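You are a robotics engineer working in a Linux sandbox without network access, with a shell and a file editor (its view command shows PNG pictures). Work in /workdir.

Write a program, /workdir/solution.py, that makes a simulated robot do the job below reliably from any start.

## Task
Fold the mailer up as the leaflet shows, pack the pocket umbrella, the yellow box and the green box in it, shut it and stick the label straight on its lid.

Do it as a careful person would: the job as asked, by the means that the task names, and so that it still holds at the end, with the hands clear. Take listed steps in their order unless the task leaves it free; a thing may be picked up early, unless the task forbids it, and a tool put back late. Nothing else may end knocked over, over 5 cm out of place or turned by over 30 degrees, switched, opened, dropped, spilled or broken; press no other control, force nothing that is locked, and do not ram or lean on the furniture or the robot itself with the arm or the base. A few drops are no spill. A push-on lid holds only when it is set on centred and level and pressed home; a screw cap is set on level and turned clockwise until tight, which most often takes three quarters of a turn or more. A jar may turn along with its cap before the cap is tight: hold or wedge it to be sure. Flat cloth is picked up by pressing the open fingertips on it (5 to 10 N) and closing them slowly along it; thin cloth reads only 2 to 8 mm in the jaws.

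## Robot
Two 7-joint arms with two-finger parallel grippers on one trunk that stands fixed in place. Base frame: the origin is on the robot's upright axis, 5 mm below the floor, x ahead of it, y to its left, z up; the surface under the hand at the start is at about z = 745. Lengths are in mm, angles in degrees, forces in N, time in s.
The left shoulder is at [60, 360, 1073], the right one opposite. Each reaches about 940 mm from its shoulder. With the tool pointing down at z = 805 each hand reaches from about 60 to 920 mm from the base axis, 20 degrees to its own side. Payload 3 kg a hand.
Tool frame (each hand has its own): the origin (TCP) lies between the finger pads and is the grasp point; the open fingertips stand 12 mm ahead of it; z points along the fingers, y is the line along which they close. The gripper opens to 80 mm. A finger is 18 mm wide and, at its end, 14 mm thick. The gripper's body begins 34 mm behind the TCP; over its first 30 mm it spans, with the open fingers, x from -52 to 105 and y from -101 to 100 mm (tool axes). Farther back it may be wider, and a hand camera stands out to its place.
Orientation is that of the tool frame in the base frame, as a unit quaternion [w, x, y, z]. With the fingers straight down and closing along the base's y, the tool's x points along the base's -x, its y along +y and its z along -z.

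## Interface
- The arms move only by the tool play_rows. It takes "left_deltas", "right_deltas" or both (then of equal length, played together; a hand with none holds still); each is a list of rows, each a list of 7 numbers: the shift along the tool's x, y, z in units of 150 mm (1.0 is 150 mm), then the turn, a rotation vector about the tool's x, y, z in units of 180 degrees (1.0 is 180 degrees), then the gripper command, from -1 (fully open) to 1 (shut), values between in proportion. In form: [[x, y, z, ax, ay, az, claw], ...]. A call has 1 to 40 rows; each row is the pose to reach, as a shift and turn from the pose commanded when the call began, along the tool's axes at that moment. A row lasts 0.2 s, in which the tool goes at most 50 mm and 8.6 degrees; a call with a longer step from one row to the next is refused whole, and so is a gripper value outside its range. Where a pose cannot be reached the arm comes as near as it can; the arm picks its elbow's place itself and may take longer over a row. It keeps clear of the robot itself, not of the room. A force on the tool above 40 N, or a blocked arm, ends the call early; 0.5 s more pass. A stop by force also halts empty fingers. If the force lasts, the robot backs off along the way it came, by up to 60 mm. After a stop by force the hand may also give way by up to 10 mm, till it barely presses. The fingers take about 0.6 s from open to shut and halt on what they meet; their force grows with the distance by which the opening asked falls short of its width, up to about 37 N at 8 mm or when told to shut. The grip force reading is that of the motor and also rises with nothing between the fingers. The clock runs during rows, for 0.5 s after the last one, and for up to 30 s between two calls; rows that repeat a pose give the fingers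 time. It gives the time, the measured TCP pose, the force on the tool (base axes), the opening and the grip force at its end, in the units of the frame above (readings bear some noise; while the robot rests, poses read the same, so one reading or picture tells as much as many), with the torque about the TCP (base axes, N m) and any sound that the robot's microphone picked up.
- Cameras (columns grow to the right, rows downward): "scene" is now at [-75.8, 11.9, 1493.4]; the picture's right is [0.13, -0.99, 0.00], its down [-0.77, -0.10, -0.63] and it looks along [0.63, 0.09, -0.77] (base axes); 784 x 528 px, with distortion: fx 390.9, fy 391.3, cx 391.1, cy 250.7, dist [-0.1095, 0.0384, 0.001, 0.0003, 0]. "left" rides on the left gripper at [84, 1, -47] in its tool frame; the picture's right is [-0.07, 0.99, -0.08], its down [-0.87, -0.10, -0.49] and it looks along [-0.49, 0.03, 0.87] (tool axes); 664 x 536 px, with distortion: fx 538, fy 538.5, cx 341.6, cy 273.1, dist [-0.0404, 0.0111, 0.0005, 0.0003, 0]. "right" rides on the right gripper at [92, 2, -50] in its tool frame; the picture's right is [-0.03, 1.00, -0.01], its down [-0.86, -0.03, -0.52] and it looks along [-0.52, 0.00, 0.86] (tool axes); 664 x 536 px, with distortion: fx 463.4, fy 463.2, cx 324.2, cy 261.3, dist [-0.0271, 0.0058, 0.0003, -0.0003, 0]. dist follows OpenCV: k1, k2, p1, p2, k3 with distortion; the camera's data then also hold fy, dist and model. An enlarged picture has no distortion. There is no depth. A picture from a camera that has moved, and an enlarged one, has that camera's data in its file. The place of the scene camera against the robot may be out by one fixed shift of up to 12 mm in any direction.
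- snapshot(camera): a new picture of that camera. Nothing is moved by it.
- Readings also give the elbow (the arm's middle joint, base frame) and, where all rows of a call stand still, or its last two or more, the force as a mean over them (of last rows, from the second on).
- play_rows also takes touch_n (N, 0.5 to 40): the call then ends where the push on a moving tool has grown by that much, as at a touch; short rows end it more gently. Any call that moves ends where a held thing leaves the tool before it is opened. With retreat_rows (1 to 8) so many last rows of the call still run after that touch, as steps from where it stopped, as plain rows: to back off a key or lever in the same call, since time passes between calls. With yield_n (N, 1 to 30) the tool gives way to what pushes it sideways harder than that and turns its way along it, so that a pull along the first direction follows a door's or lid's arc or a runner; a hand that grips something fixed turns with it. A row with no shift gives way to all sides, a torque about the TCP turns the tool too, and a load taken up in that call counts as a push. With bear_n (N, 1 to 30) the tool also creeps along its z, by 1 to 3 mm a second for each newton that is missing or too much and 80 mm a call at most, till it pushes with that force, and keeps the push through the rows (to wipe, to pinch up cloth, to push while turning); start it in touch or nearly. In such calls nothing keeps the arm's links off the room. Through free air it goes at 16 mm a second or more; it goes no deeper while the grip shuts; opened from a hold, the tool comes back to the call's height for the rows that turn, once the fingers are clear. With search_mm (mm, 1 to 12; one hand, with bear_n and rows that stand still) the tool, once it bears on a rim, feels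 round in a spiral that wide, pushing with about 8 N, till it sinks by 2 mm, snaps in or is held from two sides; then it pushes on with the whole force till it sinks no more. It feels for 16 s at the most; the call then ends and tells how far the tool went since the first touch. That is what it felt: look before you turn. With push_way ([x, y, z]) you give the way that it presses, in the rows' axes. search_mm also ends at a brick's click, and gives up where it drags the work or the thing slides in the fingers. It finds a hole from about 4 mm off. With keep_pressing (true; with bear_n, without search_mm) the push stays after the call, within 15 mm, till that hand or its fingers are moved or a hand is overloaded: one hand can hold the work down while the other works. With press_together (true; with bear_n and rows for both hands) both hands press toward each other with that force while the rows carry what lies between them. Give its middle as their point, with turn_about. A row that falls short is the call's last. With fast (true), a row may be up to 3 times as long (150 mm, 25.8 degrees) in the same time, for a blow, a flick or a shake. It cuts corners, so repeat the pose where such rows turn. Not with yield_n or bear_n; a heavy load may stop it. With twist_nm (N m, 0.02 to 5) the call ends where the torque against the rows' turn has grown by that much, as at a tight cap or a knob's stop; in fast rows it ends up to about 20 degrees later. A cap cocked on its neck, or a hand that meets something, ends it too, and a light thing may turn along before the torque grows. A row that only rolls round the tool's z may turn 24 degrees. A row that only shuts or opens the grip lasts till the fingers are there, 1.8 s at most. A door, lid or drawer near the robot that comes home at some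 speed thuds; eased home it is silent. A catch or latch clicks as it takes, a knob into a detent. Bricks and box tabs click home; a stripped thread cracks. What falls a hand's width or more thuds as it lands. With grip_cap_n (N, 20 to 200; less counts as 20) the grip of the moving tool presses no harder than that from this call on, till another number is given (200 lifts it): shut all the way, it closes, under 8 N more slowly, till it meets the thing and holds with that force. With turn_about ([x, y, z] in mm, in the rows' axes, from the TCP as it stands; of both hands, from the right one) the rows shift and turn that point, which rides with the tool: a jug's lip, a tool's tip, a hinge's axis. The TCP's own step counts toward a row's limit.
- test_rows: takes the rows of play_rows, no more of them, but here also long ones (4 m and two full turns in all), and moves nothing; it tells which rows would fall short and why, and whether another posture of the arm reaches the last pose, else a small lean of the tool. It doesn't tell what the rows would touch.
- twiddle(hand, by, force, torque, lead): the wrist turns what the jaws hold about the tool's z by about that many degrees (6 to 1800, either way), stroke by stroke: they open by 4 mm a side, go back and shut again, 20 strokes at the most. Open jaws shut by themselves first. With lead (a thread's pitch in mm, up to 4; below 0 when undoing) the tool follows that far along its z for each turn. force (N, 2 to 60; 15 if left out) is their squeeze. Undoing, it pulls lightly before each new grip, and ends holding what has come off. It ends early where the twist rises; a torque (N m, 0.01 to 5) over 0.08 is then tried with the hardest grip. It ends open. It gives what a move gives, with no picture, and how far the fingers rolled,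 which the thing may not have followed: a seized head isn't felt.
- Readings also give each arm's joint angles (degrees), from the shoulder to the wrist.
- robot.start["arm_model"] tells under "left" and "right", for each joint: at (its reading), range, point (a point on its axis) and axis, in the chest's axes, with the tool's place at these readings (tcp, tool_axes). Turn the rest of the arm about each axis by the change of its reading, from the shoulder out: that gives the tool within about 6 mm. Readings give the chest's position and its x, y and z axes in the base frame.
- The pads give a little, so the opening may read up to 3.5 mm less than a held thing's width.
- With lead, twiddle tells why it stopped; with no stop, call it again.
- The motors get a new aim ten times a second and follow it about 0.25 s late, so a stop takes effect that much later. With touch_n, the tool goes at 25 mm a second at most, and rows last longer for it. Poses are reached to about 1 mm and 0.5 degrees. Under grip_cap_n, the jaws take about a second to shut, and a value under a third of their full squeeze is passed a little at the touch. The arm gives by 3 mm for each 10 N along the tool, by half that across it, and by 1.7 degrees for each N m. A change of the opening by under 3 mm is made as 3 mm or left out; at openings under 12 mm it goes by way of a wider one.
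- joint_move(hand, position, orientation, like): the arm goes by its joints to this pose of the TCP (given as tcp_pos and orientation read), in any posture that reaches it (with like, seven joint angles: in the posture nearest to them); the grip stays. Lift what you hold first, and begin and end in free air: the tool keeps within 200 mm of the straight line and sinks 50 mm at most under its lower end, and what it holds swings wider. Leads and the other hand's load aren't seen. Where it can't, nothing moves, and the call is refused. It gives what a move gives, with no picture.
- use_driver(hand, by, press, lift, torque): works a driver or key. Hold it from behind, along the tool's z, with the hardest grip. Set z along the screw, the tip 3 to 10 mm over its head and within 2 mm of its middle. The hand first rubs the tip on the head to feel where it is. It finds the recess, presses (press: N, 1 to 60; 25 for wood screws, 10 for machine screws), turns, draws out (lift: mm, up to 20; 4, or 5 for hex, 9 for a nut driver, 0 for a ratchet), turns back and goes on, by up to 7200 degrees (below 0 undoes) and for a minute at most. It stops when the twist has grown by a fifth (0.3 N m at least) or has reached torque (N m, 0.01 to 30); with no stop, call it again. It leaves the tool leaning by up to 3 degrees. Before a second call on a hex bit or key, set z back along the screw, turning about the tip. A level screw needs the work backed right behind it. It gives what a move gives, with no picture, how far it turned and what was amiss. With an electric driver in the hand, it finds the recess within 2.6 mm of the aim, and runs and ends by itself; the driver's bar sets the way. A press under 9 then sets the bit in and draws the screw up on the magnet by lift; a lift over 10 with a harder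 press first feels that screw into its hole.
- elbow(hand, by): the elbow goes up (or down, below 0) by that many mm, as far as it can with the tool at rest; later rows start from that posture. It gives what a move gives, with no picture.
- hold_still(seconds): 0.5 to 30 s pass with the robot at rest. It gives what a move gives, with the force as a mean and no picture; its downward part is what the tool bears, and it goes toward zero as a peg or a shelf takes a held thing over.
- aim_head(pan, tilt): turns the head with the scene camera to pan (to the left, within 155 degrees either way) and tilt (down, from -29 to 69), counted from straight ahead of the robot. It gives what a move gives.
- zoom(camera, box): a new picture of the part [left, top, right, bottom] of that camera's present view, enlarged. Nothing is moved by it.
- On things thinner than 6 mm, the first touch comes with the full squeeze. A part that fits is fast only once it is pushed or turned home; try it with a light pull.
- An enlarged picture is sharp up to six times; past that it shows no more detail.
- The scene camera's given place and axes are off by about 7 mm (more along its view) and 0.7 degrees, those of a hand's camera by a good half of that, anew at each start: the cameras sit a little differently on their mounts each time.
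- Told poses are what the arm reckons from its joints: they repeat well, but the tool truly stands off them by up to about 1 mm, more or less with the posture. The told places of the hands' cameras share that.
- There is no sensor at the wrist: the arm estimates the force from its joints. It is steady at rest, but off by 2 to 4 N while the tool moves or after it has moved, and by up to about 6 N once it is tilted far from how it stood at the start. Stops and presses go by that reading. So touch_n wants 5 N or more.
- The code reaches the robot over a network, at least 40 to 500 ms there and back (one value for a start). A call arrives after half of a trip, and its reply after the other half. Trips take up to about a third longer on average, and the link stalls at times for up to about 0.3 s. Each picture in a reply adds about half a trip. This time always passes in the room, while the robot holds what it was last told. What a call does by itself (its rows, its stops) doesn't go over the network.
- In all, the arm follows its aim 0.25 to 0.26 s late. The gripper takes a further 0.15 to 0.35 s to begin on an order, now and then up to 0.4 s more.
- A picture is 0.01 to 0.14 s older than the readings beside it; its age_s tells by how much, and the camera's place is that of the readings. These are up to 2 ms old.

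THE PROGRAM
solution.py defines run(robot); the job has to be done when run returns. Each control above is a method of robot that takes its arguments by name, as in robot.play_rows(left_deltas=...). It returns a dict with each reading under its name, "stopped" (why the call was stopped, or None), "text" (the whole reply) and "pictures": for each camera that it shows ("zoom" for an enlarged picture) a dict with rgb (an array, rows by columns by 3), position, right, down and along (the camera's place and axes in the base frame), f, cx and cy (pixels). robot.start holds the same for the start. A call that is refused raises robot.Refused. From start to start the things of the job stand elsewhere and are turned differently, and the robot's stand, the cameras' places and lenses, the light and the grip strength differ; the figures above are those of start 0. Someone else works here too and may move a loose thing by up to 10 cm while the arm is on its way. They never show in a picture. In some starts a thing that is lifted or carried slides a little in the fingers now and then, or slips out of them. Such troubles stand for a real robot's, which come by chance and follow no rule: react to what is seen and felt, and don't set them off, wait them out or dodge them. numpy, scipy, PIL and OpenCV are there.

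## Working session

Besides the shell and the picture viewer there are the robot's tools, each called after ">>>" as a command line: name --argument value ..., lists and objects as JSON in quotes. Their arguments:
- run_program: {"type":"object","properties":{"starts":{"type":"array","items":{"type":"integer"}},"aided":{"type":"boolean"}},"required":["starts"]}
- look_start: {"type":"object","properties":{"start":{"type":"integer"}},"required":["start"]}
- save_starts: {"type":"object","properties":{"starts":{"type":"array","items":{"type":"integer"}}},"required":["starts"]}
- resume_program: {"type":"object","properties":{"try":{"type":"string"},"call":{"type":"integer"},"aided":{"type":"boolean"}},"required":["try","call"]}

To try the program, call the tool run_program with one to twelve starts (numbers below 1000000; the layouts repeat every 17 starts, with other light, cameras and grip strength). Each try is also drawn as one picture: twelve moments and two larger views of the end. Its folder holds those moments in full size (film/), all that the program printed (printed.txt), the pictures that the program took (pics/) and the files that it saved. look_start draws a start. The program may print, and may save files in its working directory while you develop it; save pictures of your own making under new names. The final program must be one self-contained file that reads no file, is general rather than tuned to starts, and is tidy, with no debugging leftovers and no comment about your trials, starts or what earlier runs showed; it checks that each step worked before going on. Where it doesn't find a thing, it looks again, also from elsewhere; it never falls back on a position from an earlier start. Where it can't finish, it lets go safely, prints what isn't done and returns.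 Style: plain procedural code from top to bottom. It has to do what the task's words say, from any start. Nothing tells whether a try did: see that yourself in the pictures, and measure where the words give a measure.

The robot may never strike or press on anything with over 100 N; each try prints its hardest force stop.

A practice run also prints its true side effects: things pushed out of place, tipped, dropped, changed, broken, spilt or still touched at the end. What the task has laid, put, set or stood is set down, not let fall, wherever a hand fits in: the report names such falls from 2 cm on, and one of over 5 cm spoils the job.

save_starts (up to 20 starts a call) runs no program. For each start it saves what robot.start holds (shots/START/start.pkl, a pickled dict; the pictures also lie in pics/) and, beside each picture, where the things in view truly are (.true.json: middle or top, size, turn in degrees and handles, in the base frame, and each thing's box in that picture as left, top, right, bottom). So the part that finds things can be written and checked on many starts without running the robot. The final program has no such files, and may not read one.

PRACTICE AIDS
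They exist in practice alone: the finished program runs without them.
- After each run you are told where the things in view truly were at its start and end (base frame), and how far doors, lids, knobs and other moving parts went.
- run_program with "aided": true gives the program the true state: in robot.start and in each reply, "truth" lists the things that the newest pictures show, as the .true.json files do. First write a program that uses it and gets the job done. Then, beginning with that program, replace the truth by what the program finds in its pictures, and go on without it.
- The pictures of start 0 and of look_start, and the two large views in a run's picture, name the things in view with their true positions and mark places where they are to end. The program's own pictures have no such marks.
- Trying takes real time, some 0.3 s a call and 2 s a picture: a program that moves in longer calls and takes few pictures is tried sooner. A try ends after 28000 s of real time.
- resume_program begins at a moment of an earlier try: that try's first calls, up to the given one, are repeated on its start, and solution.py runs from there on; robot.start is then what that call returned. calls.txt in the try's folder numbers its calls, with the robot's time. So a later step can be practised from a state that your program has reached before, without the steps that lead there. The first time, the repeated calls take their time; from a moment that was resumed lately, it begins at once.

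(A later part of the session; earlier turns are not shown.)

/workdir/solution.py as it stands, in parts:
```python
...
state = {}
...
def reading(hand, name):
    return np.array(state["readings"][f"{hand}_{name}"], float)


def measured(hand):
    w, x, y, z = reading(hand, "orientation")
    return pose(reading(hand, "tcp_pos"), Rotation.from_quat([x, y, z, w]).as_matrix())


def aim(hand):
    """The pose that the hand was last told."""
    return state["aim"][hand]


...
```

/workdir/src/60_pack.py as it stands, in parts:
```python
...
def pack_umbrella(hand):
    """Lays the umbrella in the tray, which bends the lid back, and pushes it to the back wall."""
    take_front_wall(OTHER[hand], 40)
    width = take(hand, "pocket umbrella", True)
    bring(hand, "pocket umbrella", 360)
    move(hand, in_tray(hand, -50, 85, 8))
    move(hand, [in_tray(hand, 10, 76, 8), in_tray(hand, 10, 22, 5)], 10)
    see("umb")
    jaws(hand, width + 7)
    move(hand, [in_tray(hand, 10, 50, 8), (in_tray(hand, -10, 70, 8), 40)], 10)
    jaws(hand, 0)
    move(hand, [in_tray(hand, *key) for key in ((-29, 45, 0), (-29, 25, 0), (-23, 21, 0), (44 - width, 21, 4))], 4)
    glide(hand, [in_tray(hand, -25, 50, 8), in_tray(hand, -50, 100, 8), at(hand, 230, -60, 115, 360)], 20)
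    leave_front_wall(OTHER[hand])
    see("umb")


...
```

```bash
cd /workdir && cat dev/spy.py; cat > dev/spy2.py <<'E'


import sys
_LOG=open('log.txt','w'); _go=go
def go(paths,*a,**k):
    s=_go(paths,*a,**k); r=state['readings']; f=sys._getframe(1); who=[]
    while f and f.f_code.co_name!='run':
        if f.f_code.co_name not in('move','both'): who.append(f'{f.f_code.co_name}:{f.f_lineno}')
        f=f.f_back
    extra=[l[:150] for l in r['text'].splitlines() if not re.match(r'(time_s|left_|right_|chest|head|(left|right) joints allow)',l)]
    for h in paths:
        d=measured(h)[:3,3]-aim(h)[:3,3]
        _LOG.write(f"{r['time_s']} {h} {'<'.join(who[:2])} d={norm(d):.1f} {d.round(1)} F={norm(reading(h,'wrist_force')):.0f} {s or ''} {extra or ''}\n"); _LOG.flush()
    return s
E
dev/final; cat dev/spy2.py >> solution.py
```

```text
import sys
class Spy:
    def __init__(s,r): s.r=r; s.start=r.start; s.Refused=r.Refused; s.n=0; s.f=open('spy.txt','w')
    def __getattr__(s,n):
        def f(**k):
            r=getattr(s.r,n)(**k); s.n+=1
            if 'left_wrist_force' in r:
                F=max(norm(r[h+'_wrist_force']) for h in HANDS)
                if r.get('stopped') or F>30:
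                    fr=sys._getframe(1); st=[]
                    while fr and fr.f_code.co_name!='run': st.append(f'{fr.f_code.co_name}:{fr.f_lineno}'); fr=fr.f_back
                    s.f.write(f"{s.n} {n} {' '.join(st)} F={F:.0f} | {r.get('stopped')}\n"); s.f.flush()
            return r
        return f
_run=run
def run(robot): _run(Spy(robot))
```

>>> run_program --starts '[262,263,264]'

```text
start 262: the program ran to its end; ended at 879 s after 426 calls; force stops 0; side effects: pocket umbrella was let fall 2 cm into its place; picture: runs/162_start262/film.png
truly, at the start (base frame, mm): mailer middle [499.0, 30.0, 747.0], turned 42.0 degrees; pocket umbrella middle [570.0, 427.0, 759.0], turned -38.0 degrees; mailer inside top [496.0, 33.0, 749.0], turned 42.0 degrees; yellow box middle [635.0, 287.0, 757.0], turned -5.0 degrees; green box middle [442.0, -216.0, 758.0], turned 119.0 degrees; label middle [605.0, -327.0, 821.0], turned -119.0 degrees; label feeder middle [638.0, -346.0, 783.0], turned -119.0 degrees; mailer right lid wing middle [462.0, 240.0, 747.0], turned to 0.0 degrees (shut 90.0, open 0.0); mailer right back ear middle [534.0, 181.0, 747.0], turned to 0.0 degrees (shut 90.0, open 0.0); mailer left front ear middle [464.0, -121.0, 747.0], turned to -0.0 degrees (shut 90.0, open 0.0); mailer front wall middle [559.0, -37.0, 747.0], turned to 0.0 degrees (shut 90.0, open 0.0); mailer lid middle [379.0, 163.0, 747.0], turned to -0.0 degrees (shut 90.0, open 0.0); mailer right wall top middle [622.0, 140.0, 747.0], turned to 0.0 degrees (shut 90.0, open 0.0); mailer right outer wall middle [598.0, 118.0, 747.0], turned to 0.0 degrees (shut 90.0, open 0.0); mailer right inner wall middle [645.0, 161.0, 747.0], turned to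 0.0 degrees (shut 90.0, open 0.0); mailer back wall middle [438.0, 97.0, 747.0], turned to -0.0 degrees (shut 90.0, open 0.0)
truly, at the end (base frame, mm): label middle [519.0, -16.0, 805.0], turned -91.0 degrees; label feeder middle [638.0, -346.0, 783.0], turned -119.0 degrees
truly, parts that move: mailer right lid wing turns from 90 (shut) to 0 (open) degrees: 0 at the start, 0 to 120.1 on the way, 88.9 at the end; mailer right back ear turns from 90 (shut) to 0 (open) degrees: 0 at the start, 0 to 153.8 on the way, 89.5 at the end; mailer left front ear turns from 90 (shut) to 0 (open) degrees: -0 at the start, -0 to 158.9 on the way, 89.5 at the end; mailer front wall turns from 90 (shut) to 0 (open) degrees: 0 at the start, 0 to 89.6 on the way, 89.4 at the end; mailer lid turns from 90 (shut) to 0 (open) degrees: -0 at the start, -26.6 to 91.5 on the way, 91.5 at the end; mailer right wall top turns from 90 (shut) to 0 (open) degrees: 0 at the start, 0 to 99.3 on the way, 89.4 at the end; mailer right outer wall turns from 90 (shut) to 0 (open) degrees: 0 at the start, 0 to 90.5 on the way, 89.5 at the end; mailer right inner wall turns from 90 (shut) to 0 (open) degrees: 0 at the start, 0 to 108.1 on the way, 89.9 at the end
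The mailer is folded, packed, shut and labelled.

start 263: the program ran to its end; ended at 851 s after 428 calls; force stops 1, the hardest at 40 N; side effects: none; picture: runs/162_start263/film.png
truly, at the start (base frame, mm): mailer middle [424.0, -41.0, 732.0], turned -76.0 degrees; pocket umbrella middle [516.0, 371.0, 743.0], turned 130.0 degrees; mailer inside top [428.0, -40.0, 734.0], turned -76.0 degrees; yellow box middle [290.0, 270.0, 741.0], turned -67.0 degrees; green box middle [353.0, -289.0, 742.0], turned 146.0 degrees; label middle [626.0, -342.0, 806.0], turned -96.0 degrees; label feeder middle [664.0, -346.0, 768.0], turned -96.0 degrees; mailer right inner wall middle [473.0, -232.0, 732.0], turned to 0.0 degrees (shut 90.0, open 0.0); mailer right back ear middle [542.0, -143.0, 732.0], turned to 0.0 degrees (shut 90.0, open 0.0); mailer left lid wing middle [572.0, 113.0, 732.0], turned to 0.0 degrees (shut 90.0, open 0.0); mailer right wall top middle [465.0, -201.0, 732.0], turned to 0.0 degrees (shut 90.0, open 0.0); mailer right outer wall middle [457.0, -170.0, 732.0], turned to 0.0 degrees (shut 90.0, open 0.0); mailer right lid wing middle [627.0, -107.0, 732.0], turned to 0.0 degrees (shut 90.0, open 0.0); mailer left back ear middle [480.0, 104.0, 732.0], turned to 0.0 degrees (shut 90.0, open 0.0); mailer right front ear middle [369.0, -187.0, 732.0], turned to -0.0 degrees (shut 90.0, open 0.0); mailer tuck flap middle [681.0, 23.0, 732.0], turned to -0.0 degrees (shut 90.0, open 0.0)
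truly, at the end (base frame, mm): label middle [523.0, -19.0, 789.0], turned -90.0 degrees; label feeder middle [664.0, -346.0, 768.0], turned -96.0 degrees
truly, parts that move: mailer right inner wall turns from 90 (shut) to 0 (open) degrees: 0 at the start, 0 to 110 on the way, 90.7 at the end; mailer right back ear turns from 90 (shut) to 0 (open) degrees: 0 at the start, 0 to 156.4 on the way, 89.5 at the end; mailer left lid wing turns from 90 (shut) to 0 (open) degrees: 0 at the start, -0.5 to 119.5 on the way, 88.9 at the end; mailer right wall top turns from 90 (shut) to 0 (open) degrees: 0 at the start, 0 to 99.1 on the way, 88.6 at the end; mailer right outer wall turns from 90 (shut) to 0 (open) degrees: 0 at the start, 0 to 90.5 on the way, 89.5 at the end; mailer right lid wing turns from 90 (shut) to 0 (open) degrees: 0 at the start, 0 to 120.6 on the way, 88.9 at the end; mailer left back ear turns from 90 (shut) to 0 (open) degrees: 0 at the start, 0 to 155.3 on the way, 89.5 at the end; mailer right front ear turns from 90 (shut) to 0 (open) degrees: -0 at the start, -0 to 155.4 on the way, 89.5 at the end
Trying again: the left arm stopped: stopped in row 11 (left hand): the held thing left the tool; the commanded pose is now the measured one.
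The mailer is folded, packed, shut and labelled.

start 264: the program ran to its end; ended at 872 s after 421 calls; force stops 0; side effects: none; picture: runs/162_start264/film.png
truly, at the start (base frame, mm): mailer middle [426.0, 68.0, 740.0], turned -72.0 degrees; pocket umbrella middle [650.0, 374.0, 751.0], turned -84.0 degrees; mailer inside top [430.0, 69.0, 742.0], turned -72.0 degrees; yellow box middle [426.0, 417.0, 750.0], turned -126.0 degrees; green box middle [464.0, -199.0, 751.0], turned 44.0 degrees; label middle [628.0, -191.0, 814.0], turned -86.0 degrees; mailer right back ear middle [550.0, -26.0, 740.0], turned to 0.0 degrees (shut 90.0, open 0.0); mailer right inner wall middle [485.0, -119.0, 740.0], turned to 0.0 degrees (shut 90.0, open 0.0); mailer right wall top middle [476.0, -89.0, 740.0], turned to 0.0 degrees (shut 90.0, open 0.0); mailer right outer wall middle [466.0, -58.0, 740.0], turned to 0.0 degrees (shut 90.0, open 0.0); label feeder middle [666.0, -188.0, 776.0], turned -86.0 degrees; mailer left back ear middle [473.0, 216.0, 740.0], turned to 0.0 degrees (shut 90.0, open 0.0); mailer left lid wing middle [564.0, 231.0, 740.0], turned to 0.0 degrees (shut 90.0, open 0.0); mailer left inner wall middle [367.0, 256.0, 740.0], turned to 0.0 degrees (shut 90.0, open 0.0); mailer right lid wing middle [633.0, 14.0, 740.0], turned to 0.0 degrees (shut 90.0, open 0.0); mailer left wall top middle [376.0, 225.0, 740.0], turned to 0.0 degrees (shut 90.0, open 0.0)
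truly, at the end (base frame, mm): label middle [500.0, 105.0, 797.0], turned -92.0 degrees; mailer left wall top middle [503.0, 229.0, 798.0], turned to 90.3 degrees (shut 90.0, open 0.0); mailer left outer wall middle [503.0, 233.0, 769.0], turned to 89.5 degrees (shut 90.0, open 0.0); mailer left inner wall middle [503.0, 225.0, 770.0], turned to 89.0 degrees (shut 90.0, open 0.0); mailer lid middle [503.0, 129.0, 796.0], turned to 91.5 degrees (shut 90.0, open 0.0); mailer front wall middle [440.0, 130.0, 769.0], turned to 89.4 degrees (shut 90.0, open 0.0)
truly, parts that move: mailer right back ear turns from 90 (shut) to 0 (open) degrees: 0 at the start, 0 to 157 on the way, 89.5 at the end; mailer right inner wall turns from 90 (shut) to 0 (open) degrees: 0 at the start, 0 to 106.3 on the way, 90.2 at the end; mailer right wall top turns from 90 (shut) to 0 (open) degrees: 0 at the start, 0 to 99.3 on the way, 89.1 at the end; mailer right outer wall turns from 90 (shut) to 0 (open) degrees: 0 at the start, 0 to 90.5 on the way, 89.5 at the end; mailer left back ear turns from 90 (shut) to 0 (open) degrees: 0 at the start, 0 to 158 on the way, 89.5 at the end; mailer left lid wing turns from 90 (shut) to 0 (open) degrees: 0 at the start, -0.3 to 119.8 on the way, 88.9 at the end; mailer left inner wall turns from 90 (shut) to 0 (open) degrees: 0 at the start, 0 to 108.5 on the way, 89 at the end; mailer right lid wing turns from 90 (shut) to 0 (open) degrees: 0 at the start, 0 to 120.4 on the way, 88.9 at the end
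The mailer is folded, packed, shut and labelled.
```

```bash
cd /workdir && for n in 262 263 264; do echo == $n; grep -E 'pack_umbrella' runs/162_start$n/log.txt | grep -v front_wall | cut -c1-200 | tail -10; done; echo; cat runs/162_*/log.txt | awk '{split($4,a,"="); if (a[2]>3.5) print}' | cut -c1-210 | head -40; grep -h 'force' runs/162_start263/log.txt | cut -c1-250
```

```text
== 262
500.9 left take:999<pack_umbrella:1406 d=0.4 [ 0.2 -0.3  0. ] F=1  
501.9 left take:999<pack_umbrella:1406 d=0.4 [ 0.2 -0.3  0.1] F=1  
508.6 left bring:1400<pack_umbrella:1407 d=1.6 [-1.2  0.2  1.1] F=1  
510.9 left pack_umbrella:1408<pack:1455 d=2.6 [-1.1 -0.5  2.3] F=2  
514.4 left pack_umbrella:1409<pack:1455 d=5.3 [-0.5 -1.2  5.1] F=5  
516.7 left jaws:172<pack_umbrella:1410 d=6.8 [-2.1 -1.2  6.3] F=3  
518.9 left pack_umbrella:1411<pack:1455 d=2.7 [-1.6  0.2  2.2] F=2  
521.6 left jaws:172<pack_umbrella:1412 d=2.7 [-1.7  0.2  2.1] F=2  
526.4 left pack_umbrella:1413<pack:1455 d=4.9 [-3.3 -1.   3.5] F=9  
530.5 left glide:237<pack_umbrella:1414 d=1.3 [-0.7  0.3  1. ] F=2  
== 263
475.1 left take:999<pack_umbrella:1406 d=1.3 [ 0.5 -0.5  1.1] F=1  ['stops so far: 1, the hardest at 40 N']
476.2 left take:999<pack_umbrella:1406 d=1.3 [ 0.4 -0.6  1.1] F=1  ['stops so far: 1, the hardest at 40 N']
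482.1 left bring:1400<pack_umbrella:1407 d=1.0 [-0.2 -0.2  1. ] F=1  ['stops so far: 1, the hardest at 40 N']
484.3 left pack_umbrella:1408<pack:1455 d=0.9 [ 0.4 -0.7  0.5] F=3  ['stops so far: 1, the hardest at 40 N']
487.7 left pack_umbrella:1409<pack:1455 d=4.2 [ 1.5 -0.1  3.9] F=5  ['stops so far: 1, the hardest at 40 N']
489.4 left jaws:172<pack_umbrella:1410 d=4.9 [ 0.4 -0.4  4.9] F=3  ['stops so far: 1, the hardest at 40 N']
491.4 left pack_umbrella:1411<pack:1455 d=0.7 [0.1 0.2 0.7] F=1  ['stops so far: 1, the hardest at 40 N']
493.9 left jaws:172<pack_umbrella:1412 d=0.6 [0.1 0.1 0.6] F=1  ['stops so far: 1, the hardest at 40 N']
498.7 left pack_umbrella:1413<pack:1455 d=3.0 [-1.7 -1.5  2. ] F=8  ['stops so far: 1, the hardest at 40 N']
502.7 left glide:237<pack_umbrella:1414 d=0.8 [0.2 0.1 0.8] F=1  ['stops so far: 1, the hardest at 40 N']
== 264
487.3 left take:999<pack_umbrella:1406 d=0.9 [-0.5 -0.7 -0.1] F=2  
488.4 left take:999<pack_umbrella:1406 d=0.8 [-0.4 -0.7  0.1] F=2  
494.7 left bring:1400<pack_umbrella:1407 d=0.7 [ 0.  -0.4  0.6] F=4  
497.0 left pack_umbrella:1408<pack:1455 d=1.7 [ 0.  -0.9  1.4] F=2  
500.5 left pack_umbrella:1409<pack:1455 d=4.3 [ 1.2 -1.2  3.9] F=5  
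502.6 left jaws:172<pack_umbrella:1410 d=4.7 [ 0.4 -1.5  4.4] F=3  
504.7 left pack_umbrella:1411<pack:1455 d=1.1 [ 0.1 -0.5  0.9] F=2  
507.2 left jaws:172<pack_umbrella:1412 d=1.1 [ 0.1 -0.6  0.9] F=2  
512.1 left pack_umbrella:1413<pack:1455 d=3.6 [-1.5 -1.5  2.9] F=11  
516.2 left glide:237<pack_umbrella:1414 d=1.1 [ 0.3 -0.9  0.5] F=1  

208.8 left raise_walls:1170 d=5.7 [ 1.  -0.1  5.6] F=20  
210.0 left bear:214<raise_walls:1171 d=5.0 [ 2.6 -0.6  4.3] F=14  
351.9 left hold_ears:1296<stand_walls:1304 d=9.1 [ 3.8 -2.   8. ] F=17  
384.3 right lock_side:1336<fold_right_side:1370 d=4.4 [-0.9 -2.9  3.1] F=11  
386.7 right lock_side:1336<fold_right_side:1370 d=3.6 [-0.7 -2.7  2.2] F=8  
389.2 right lock_side:1337<fold_right_side:1370 d=9.9 [ 0.8 -2.7  9.5] F=28  ['heard: click, click']
394.5 right lock_side:1340<fold_right_side:1370 d=9.3 [0.5 0.3 9.3] F=24  
441.7 left roll_side:1321<fold_left_side:1382 d=4.6 [1.7 3.7 2.2] F=9  
458.9 left lock_side:1337<fold_left_side:1383 d=10.2 [2.3 0.7 9.9] F=26  ['heard: click, click']
463.8 left lock_side:1340<fold_left_side:1383 d=10.1 [ 0.6 -1.5 10. ] F=27  
514.4 left pack_umbrella:1409<pack:1455 d=5.3 [-0.5 -1.2  5.1] F=5  
516.7 left jaws:172<pack_umbrella:1410 d=6.8 [-2.1 -1.2  6.3] F=3  
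526.4 left pack_umbrella:1413<pack:1455 d=4.9 [-3.3 -1.   3.5] F=9  
682.2 right crease_wings:1509<shut:1583 d=4.3 [ 1.8 -1.9  3.4] F=9  
684.9 right crease_wings:1511<shut:1583 d=4.1 [ 1.6 -1.8  3.3] F=3  
184.7 left raise_walls:1170 d=4.8 [-0.4 -1.1  4.6] F=14  
185.7 left bear:214<raise_walls:1171 d=5.1 [ 0.3 -1.5  4.9] F=13  
325.9 left hold_ears:1296<stand_walls:1304 d=8.0 [ 3.3 -0.7  7.2] F=19  
344.7 right roll_side:1321<fold_right_side:1369 d=3.8 [ 2.1 -2.8  1.2] F=7  
356.3 right lock_side:1336<fold_right_side:1370 d=4.0 [0.3 2.4 3.2] F=6  ['stops so far: 1, the hardest at 40 N']
358.1 right lock_side:1336<fold_right_side:1370 d=3.7 [ 0.8 -0.9  3.5] F=6  ['stops so far: 1, the hardest at 40 N']
363.1 right lock_side:1337<fold_right_side:1370 d=9.4 [1.4 0.3 9.2] F=23  ['stops so far: 1, the hardest at 40 N']
368.1 right lock_side:1340<fold_right_side:1370 d=9.5 [0.7 1.7 9.4] F=23  ['heard: click, click', 'stops so far: 1, the hardest at 40 N']
414.8 left roll_side:1321<fold_left_side:1382 d=3.9 [1.  2.5 2.7] F=10  ['stops so far: 1, the hardest at 40 N']
426.3 left lock_side:1336<fold_left_side:1383 d=3.9 [-0.3 -2.3  3.2] F=6  ['stops so far: 1, the hardest at 40 N']
428.2 left lock_side:1336<fold_left_side:1383 d=3.7 [0.5 0.6 3.7] F=11  ['stops so far: 1, the hardest at 40 N']
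433.0 left lock_side:1337<fold_left_side:1383 d=10.2 [ 1.7  0.5 10.1] F=23  ['heard: click, click', 'stops so far: 1, the hardest at 40 N']
438.5 left lock_side:1340<fold_left_side:1383 d=9.3 [ 0.5 -1.6  9.2] F=23  ['stops so far: 1, the hardest at 40 N']
487.7 left pack_umbrella:1409<pack:1455 d=4.2 [ 1.5 -0.1  3.9] F=5  ['stops so far: 1, the hardest at 40 N']
489.4 left jaws:172<pack_umbrella:1410 d=4.9 [ 0.4 -0.4  4.9] F=3  ['stops so far: 1, the hardest at 40 N']
656.3 right crease_wings:1509<shut:1583 d=5.0 [ 1.8 -2.7  3.9] F=7  ['stops so far: 1, the hardest at 40 N']
658.6 right crease_wings:1511<shut:1583 d=5.0 [ 1.8 -2.7  3.9] F=3  ['stops so far: 1, the hardest at 40 N']
787.4 left bear:214<lay_label:1658 d=4.8 [ 0.1 -0.4  4.8] F=11  ['stops so far: 1, the hardest at 40 N']
186.2 left raise_walls:1170 d=4.8 [ 0.5 -0.2  4.8] F=12  
187.3 left bear:214<raise_walls:1171 d=6.0 [ 1.6 -1.2  5.7] F=12  
198.6 right raise_walls:1175 d=6.0 [-4.1  0.2  4.4] F=18  
199.9 right jaws:172<pinch:1189 d=6.1 [-3.8  0.3  4.8] F=18  
201.4 right raise_walls:1177 d=6.6 [-3.2  0.9  5.7] F=20  
330.5 left hold_ears:1296<stand_walls:1304 d=7.9 [ 2.9 -0.1  7.4] F=15  
348.8 right roll_side:1321<fold_right_side:1369 d=4.2 [ 2.  -3.   2.3] F=7  
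28.3 left feel:740<calibrate:774 d=0.0 [0. 0. 0.] F=2 stopped in row 19 (left hand): the force on the tool changed by as much as was asked; the commanded pose now lies on the row's line, as far along as the tool got ["stopped in row 19 (left hand): t
52.6 right feel:740<calibrate:774 d=0.0 [0. 0. 0.] F=1 stopped in row 18 (right hand): the force on the tool changed by as much as was asked; the commanded pose now lies on the row's line, as far along as the tool got ["stopped in row 18 (right hand)
352.9 right jaws:172<lock_side:1332 d=0.0 [0. 0. 0.] F=3 stopped in row 1 (left hand): the force on the tool passed its limit at 40 N (the readings are from after the stop); the commanded pose is now the measured one ['stops so far: 1, the hardest at
732.5 right tuck_flap:1566<shut:1588 d=0.0 [0. 0. 0.] F=3 stopped in row 7 (right hand): the force on the tool changed by as much as was asked; the commanded pose now lies on the row's line, as far along as the tool got ['stops so far: 1, the hardest
785.2 left feel:740<dab:1646 d=0.0 [0. 0. 0.] F=2 stopped in row 8 (left hand): the force on the tool changed by as much as was asked; the commanded pose now lies on the row's line, as far along as the tool got ['stops so far: 1, the hardest at 40 N'
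807.9 left feel:740<dab:1646 d=0.0 [0. 0. 0.] F=1 stopped in row 8 (left hand): the force on the tool changed by as much as was asked; the commanded pose now lies on the row's line, as far along as the tool got ['stops so far: 1, the hardest at 40 N'
812.5 left feel:740<dab:1646 d=0.0 [0. 0. 0.] F=2 stopped in row 8 (left hand): the force on the tool changed by as much as was asked; the commanded pose now lies on the row's line, as far along as the tool got ['stops so far: 1, the hardest at 40 N'
817.0 left feel:740<dab:1646 d=0.0 [0. 0. 0.] F=2 stopped in row 7 (left hand): the force on the tool changed by as much as was asked; the commanded pose now lies on the row's line, as far along as the tool got ['stops so far: 1, the hardest at 40 N'
821.5 left feel:740<dab:1646 d=0.0 [0. 0. 0.] F=2 stopped in row 8 (left hand): the force on the tool changed by as much as was asked; the commanded pose now lies on the row's line, as far along as the tool got ['stops so far: 1, the hardest at 40 N'
826.1 left feel:740<dab:1646 d=0.0 [0. 0. 0.] F=2 stopped in row 9 (left hand): the force on the tool changed by as much as was asked; the commanded pose now lies on the row's line, as far along as the tool got ['stops so far: 1, the hardest at 40 N'
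830.7 left feel:740<dab:1646 d=0.0 [0. 0. 0.] F=1 stopped in row 8 (left hand): the force on the tool changed by as much as was asked; the commanded pose now lies on the row's line, as far along as the tool got ['stops so far: 1, the hardest at 40 N'
835.2 left feel:740<dab:1646 d=0.0 [0. 0. 0.] F=2 stopped in row 8 (left hand): the force on the tool changed by as much as was asked; the commanded pose now lies on the row's line, as far along as the tool got ['stops so far: 1, the hardest at 40 N'
839.8 left feel:740<dab:1646 d=0.0 [0. 0. 0.] F=2 stopped in row 8 (left hand): the force on the tool changed by as much as was asked; the commanded pose now lies on the row's line, as far along as the tool got ['stops so far: 1, the hardest at 40 N'
844.5 left feel:740<dab:1646 d=0.0 [0. 0. 0.] F=0 stopped in row 8 (left hand): the force on the tool changed by as much as was asked; the commanded pose now lies on the row's line, as far along as the tool got ['stops so far: 1, the hardest at 40 N'
```

```bash
cd /workdir && sed -n 1283,1388p solution.py; cat src/70_shut.py; grep -B8 -A2 'passed its limit' runs/162_start263/log.txt | cut -c1-120
```

```text
def leave_front_wall(hand):
    go({hand: measured(hand)})
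    jaws(hand, 24)
    glide(hand, [back(aim(hand), 70), at(hand, 230, -50, 140, 330, 20)])


def hold_ears(hand):
    """Drags the back ear forward with the palm till it lies on both ears, which keeps the two walls up."""
    press = [back(at(hand, u, v, w, 375, -0.26 * lean, 0.97 * lean), -34) for u, v, w, lean in
             ((123, -2, 77, 0), (123, -2, 65, 1.5), (122.5, -19, 61.5, 1.5), (122, -30, 58, 1.5),
              (121, -40, 55, 1.7), (120, -52, 53.5, 1.8), (120, -61, 53.5, 1.8), (119, -61, 49, 2.5))]
    glide(hand, [(up(press[0], 70), 0), press[0]], 15)
    move(hand, press, 4)


def stand_walls():
    folds = {**EARS_IN, "right outer wall": 25}
    for attempt in range(3):
        ready("left", 360)
        inspect(folds, ["back wall"])
        hold_ears("left")
        if inspect({**folds, "back wall": 85}, ["back wall"], 0)["back wall"] > 85 - 2 * attempt:
            return
        glide("left", up(aim("left"), 90), 15)
    raise Trouble("the back wall does not stay up")


def on_top(angle, radius):
    return HALF_WIDTH - radius * sin(angle) + 1.5 * cos(angle), 1.5 + WALL + radius * cos(angle) + 1.5 * sin(angle)


def roll_side(hand):
    """Raises the outer wall and rolls the inner wall over the ears, between the open fingers."""
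    ready(hand, 270, [inner_finger(hand, 230, w, 30, 16, 12) for w in (130, 65)])
    raising = [(*on_door(angle, np.interp(angle, [40, 80], [112, 82])), np.clip(angle, 30, 45), min(angle, 46))
               for angle in (16, *range(30, 91, 10))]
    move(hand, [inner_finger(hand, *key, 12) for key in [(230, 32, 30, 16)] + raising], 10)
    move(hand, [inner_finger(hand, *on_top(angle, 25), 45, 46, 12) for angle in (15, 30, 45)]
         + [inner_finger(hand, *on_top(angle, 18), 45, 46) for angle in (60, 72)], 4)
    move(hand, [inner_finger(hand, 71, 68, 40, 46), inner_finger(hand, 60, 52, 25, 52), inner_finger(hand, 60, 34, 10, 48),
                inner_finger(hand, 68, 22, -3, 40)], 5, 3)
    move(hand, [inner_finger(hand, 80, 23, 1, 27), inner_finger(hand, 85, 23, 2, 27)], 3, 2)


def lock_side(hand):
    """Squeezes the rolled wall, and presses it down with the palm, till its tabs click."""
    clicks = state["clicks"]
    for attempt in range(2):
        jaws(hand, 0, grip_cap_n=20)
        for lean in (5, -3, 6, -4, 7, -4):
            if reading(hand, "grip_width") < 11:
                break
            go({hand: at(hand, 99.5, -15, 33, 270, lean)}, 2, 2)
        go({hand: [at(hand, 99.5, -15, 30), at(hand, 99.5, -15, 19)]}, 2, 2)
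        go({hand: at(hand, 99.5, -15, 28)}, 3)
        jaws(hand, 14)
        go({hand: at(hand, 99.5, -15, 17)}, 2)
        go({hand: at(hand, 99.5, -15, 30)}, 5)
        if state["clicks"] > clicks:
            break
    else:
        raise Trouble("the tabs did not click")
    jaws(hand, 30)
    glide(hand, [at(hand, 99, -15, 100), at(hand, 200, -30, 150, 290, 20)])


def hand_over(hand, lean):
    take_front_wall(hand, lean)
    leave_front_wall(OTHER[hand])


def fold_all_ears():
    slide_to("right", state["places"]["folding"])
    set_down("right", up(aim("right"), -CLEAR))
    inspect(WALLS_UP, ["back wall"])
    fold_ears("left")
    hand_over("left", 32)
    fold_ears("right")


def fold_right_side():
    crease_door("right", 225, EARS_IN)
    hand_over("right", 6)
    stand_walls()
    leave_front_wall("right")
    roll_side("right")
    lock_side("right")
    glide("left", [up(aim("left"), 70), at("left", 200, -40, 140, 290, 20)])


def fold_left_side():
    take_front_wall("right", 40)
    grasp = aim("right")
    crease_door("left", HALF_WIDTH, RIGHT_SIDE_UP)
    if gap(aim("right"), grasp)[0] > 3:
        jaws("right", 12)
        move("right", grasp, 3)
        pinch("right", "front wall")
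    roll_side("left")
    lock_side("left")
    slide_to("right", state["places"]["packing"])
    leave_front_wall("right")
    state["folded"] = True




# ---------------------------------------------------------------- shutting the lid

def lid_frame(angle):
    """On the lid's crease: x along it, y out of the lid's outer face, z along the lid."""
    return state["box"] @ pose([0, HALF_DEPTH, WALL + 1.5], rot(X, angle))


def wing_frame(hand, angle, lid):
    return lid_frame(lid) @ pose([SIDE[hand] * WING_HINGE, 0, 0], rot(Z, -SIDE[hand] * angle))


def flap_frame(angle, lid):
    return lid_frame(lid) @ pose([0, 0, LID], rot(X, angle))


def on_wing(hand, angle, lid):
    side = SIDE[hand]
    return wing_frame(hand, angle, lid) @ pose([side * 44, 0, 66], leaning(270 + side * 90, side * 52))


def on_flap(angle, lid):
    return flap_frame(angle, lid) @ pose([70, 0, 39], leaning(180, 60))


def crease_flap(lid):
    take_front_wall("left", 40)
    grasp = on_flap(0, lid)
    ready("right", 220, [(at("right", 260, 40, 260, 180, 45), 40), back(grasp, 90), back(grasp, 40)])
    move("right", grasp, 12)
    jaws("right", 0, grip_cap_n=200)
    move("right", [on_flap(*key) for key in np.linspace((0, lid), (115, lid), 24)])
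    move("right", [on_flap(angle, lid) for angle in range(110, 59, -5)])
    jaws("right", 30)
    glide("right", [back(aim("right"), 60), at("right", 260, 20, 230, 220, 20)])
    leave_front_wall("left")


def crease_wings(lid):
    for hand in HANDS:
        ready(hand, 360)
    both({hand: [(back(on_wing(hand, 0, lid), 90), 40), back(on_wing(hand, 0, lid), 45)] for hand in HANDS}, 30)
    both({hand: on_wing(hand, 0, lid) for hand in HANDS}, 12)
    both({hand: (aim(hand), 0) for hand in HANDS})
    keys = [(0, 0, lid), (35, 35, -27), (120, 35, -27), (47, 47, -27), (47, 120, -27), (35, 35, -27)]
    for first, second in zip(keys, keys[1:]):
        both({hand: [on_wing(hand, key[index], key[2]) for key in np.linspace(first, second, 13)[1:]]
              for index, hand in enumerate(HANDS)}, 20, 8)
    both({hand: (aim(hand), 60) for hand in HANDS})
    both({hand: [up(back(aim(hand), 35), 20), at(hand, 230, 0, 190, 300, 20)] for hand in HANDS})


def round_wing(hand, lid, slope, along=73, slant=27, out=0, behind=0):
    """The shut fingers behind the lid and the palm on the wing's corner, slanting so that it holds the tray back."""
    side = SIDE[hand]
    fingers = np.array([-side * cos(20) * cos(slant), cos(20) * sin(slant), -sin(20)])
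    place = carry(lid_frame(lid), [side * (92 + out), 1.5 + behind, along])
    return tip(lid_frame(slope)[:3, :3] @ axes(fingers, Z), place, -13 * side, -9, -5), 0


def drawn(waypoint, distance):
    return back(waypoint[0], distance), waypoint[1]


def lower_by_wings(lid):
    """Folds the wings in and creases the lid so far down that it keeps them inside the walls."""
    for hand in HANDS:
        ready(hand, 240)
    both({hand: [at(hand, 220, 90, 190, 220, 35), round_wing(hand, lid, lid + 6, out=60, behind=30)] for hand in HANDS})
    both({hand: round_wing(hand, lid, lid + 6, behind=12) for hand in HANDS}, 8)
    see('fork', state['box'])
    keys = [*np.linspace((lid, lid + 6), (14, 20), 6), (22, 20, 67), (30, 19, 63), (37, 15, 62, 24), (42, 12, 62, 10),
            (48, 15, 62, -3), (58, 20, 62, -3), (68, 25, 62, -3), (75, 30, 62, -3)]
    both({hand: [round_wing(hand, *key) for key in keys] for hand in HANDS}, 10)
    see('lower', state["box"])
    both({hand: [round_wing(hand, 58, 20, 62, -3), round_wing(hand, 30, 15, 62, -3), at(hand, 220, 50, 170, 240, 35)]
          for hand in HANDS})


def round_hinge(lid, clear=0):
    """One fingertip on the lid and the other behind the back wall."""
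    front = carry(inv(state["box"]) @ lid_frame(lid), [-35, 1.5, 62])
    rear = np.array([-35, HALF_DEPTH + 1.5 + clear, 45])
    fingers = cos(30) * unit(np.cross(rear - front, X)) + sin(30) * X
    return state["box"] @ tip(axes(fingers, -X), (front + rear) / 2, 0, 8), min(norm(rear - front), 80)


def before_flap(flap, lid, radius=36, clear=0):
    place = carry(flap_frame(flap, lid), [-25, 1.5 + clear, radius])
    return tip(state["box"][:3, :3] @ leaning(270, 0, -20), place, 0, -8), 50


def tuck_flap(lid):
    """Guides the flap behind the front wall and presses the lid down. Tells whether it went all the way."""
    ready("left", 300)
    ready("right", 270)
    glide("left", [at("left", 150, 70, 200, 330, 20), drawn(round_hinge(lid, 10), 40)])
    move("left", [round_hinge(lid, 10), round_hinge(57)], 6)
    glide("right", [at("right", 120, -70, 200, 290, 20), before_flap(55, 56, 36, 50)])
    move("right", [before_flap(flap, 57) for flap in range(50, 116, 5)], 6)
    see('tuck')
    keys = ((113, 60, 36), (111, 64, 35), (108, 68, 32), (104, 72, 28), (100, 76, 22))
    both({"left": [round_hinge(key[1]) for key in keys], "right": [before_flap(*key) for key in keys]}, 4)
    see('tuck')
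    glide("right", [before_flap(100, 76, 18, 20), at("right", 40, -85, 110, 290, 15, -12)])
    move("left", [round_hinge(lid) for lid in (80, 84, 88)], 4)
    glide("right", (at("right", 30, -50, 95, 310, 25, -10), 20))
    go({"right": at("right", 30, -50, 66, 310, 25, -10)}, 5, touch_n=20)
    home = (inv(state["box"]) @ measured("right"))[2, 3] < 80
    glide("right", [up(aim("right"), 40), at("right", 230, -60, 150, 270)])
    glide("left", [back(aim("left"), 60), at("left", 230, 0, 150, 330)])
    return home


def lid_angle(folds):
    folds = locate_mailer({**TRAY, **folds}, ["lid"])[0]
    return folds["lid"] + folds["back wall"] - 90


def shut():
    creased = {"flap": 57, "left wing": 50, "right wing": 50}
    withdraw(*HANDS)
    lid = lid_angle({"lid": -25})
    crease_flap(lid)
    crease_wings(lid)
    withdraw(*HANDS)
    lower_by_wings(lid_angle({**creased, "lid": lid}))
    withdraw(*HANDS)
    for attempt in range(3):
        home = tuck_flap(lid_angle({**SHUT, "lid": 45, "flap": 57}))
        withdraw(*HANDS)
        showing = locate_mailer(SHUT)[1]
        if home and not showing:
            return
    raise Trouble("the lid did not stay shut")
327.2 right leave_front_wall:1285<fold_right_side:1368 d=0.2 [ 0.  -0.1 -0.2] F=3  
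328.7 right jaws:172<leave_front_wall:1286 d=0.4 [-0.3 -0.3  0.1] F=1  
330.9 right glide:237<leave_front_wall:1287 d=0.5 [ 0.1 -0.   0.5] F=4  
336.1 right glide:237<ready:1135 d=0.8 [ 0.7  0.1 -0.1] F=3  
342.1 right roll_side:1320<fold_right_side:1369 d=0.8 [ 0.4  0.1 -0.7] F=4  
344.7 right roll_side:1321<fold_right_side:1369 d=3.8 [ 2.1 -2.8  1.2] F=7  
350.0 right roll_side:1323<fold_right_side:1369 d=1.3 [1.2 0.3 0. ] F=4  
351.8 right roll_side:1325<fold_right_side:1369 d=1.8 [ 0.   1.8 -0.4] F=6  
352.9 right jaws:172<lock_side:1332 d=0.0 [0. 0. 0.] F=3 stopped in row 1 (left hand): the force on the tool passed its 
354.7 right lock_side:1336<fold_right_side:1370 d=2.2 [0.2 0.9 2.1] F=3  ['stops so far: 1, the hardest at 40 N']
356.3 right lock_side:1336<fold_right_side:1370 d=4.0 [0.3 2.4 3.2] F=6  ['stops so far: 1, the hardest at 40 N']
```

```bash
cd /workdir && sed -i 's/in_tray(hand, 10, 22, 5)\], 10)/in_tray(hand, 9, 17, 4)], 10)/' src/60_pack.py && dev/final && grep -n 'in_tray(hand, 9' solution.py; grep -c '_LOG\|spy' solution.py; awk 'length>125' solution.py | wc -l
```

```text
1409:    move(hand, [in_tray(hand, 10, 76, 8), in_tray(hand, 9, 17, 4)], 10)
0
0
```

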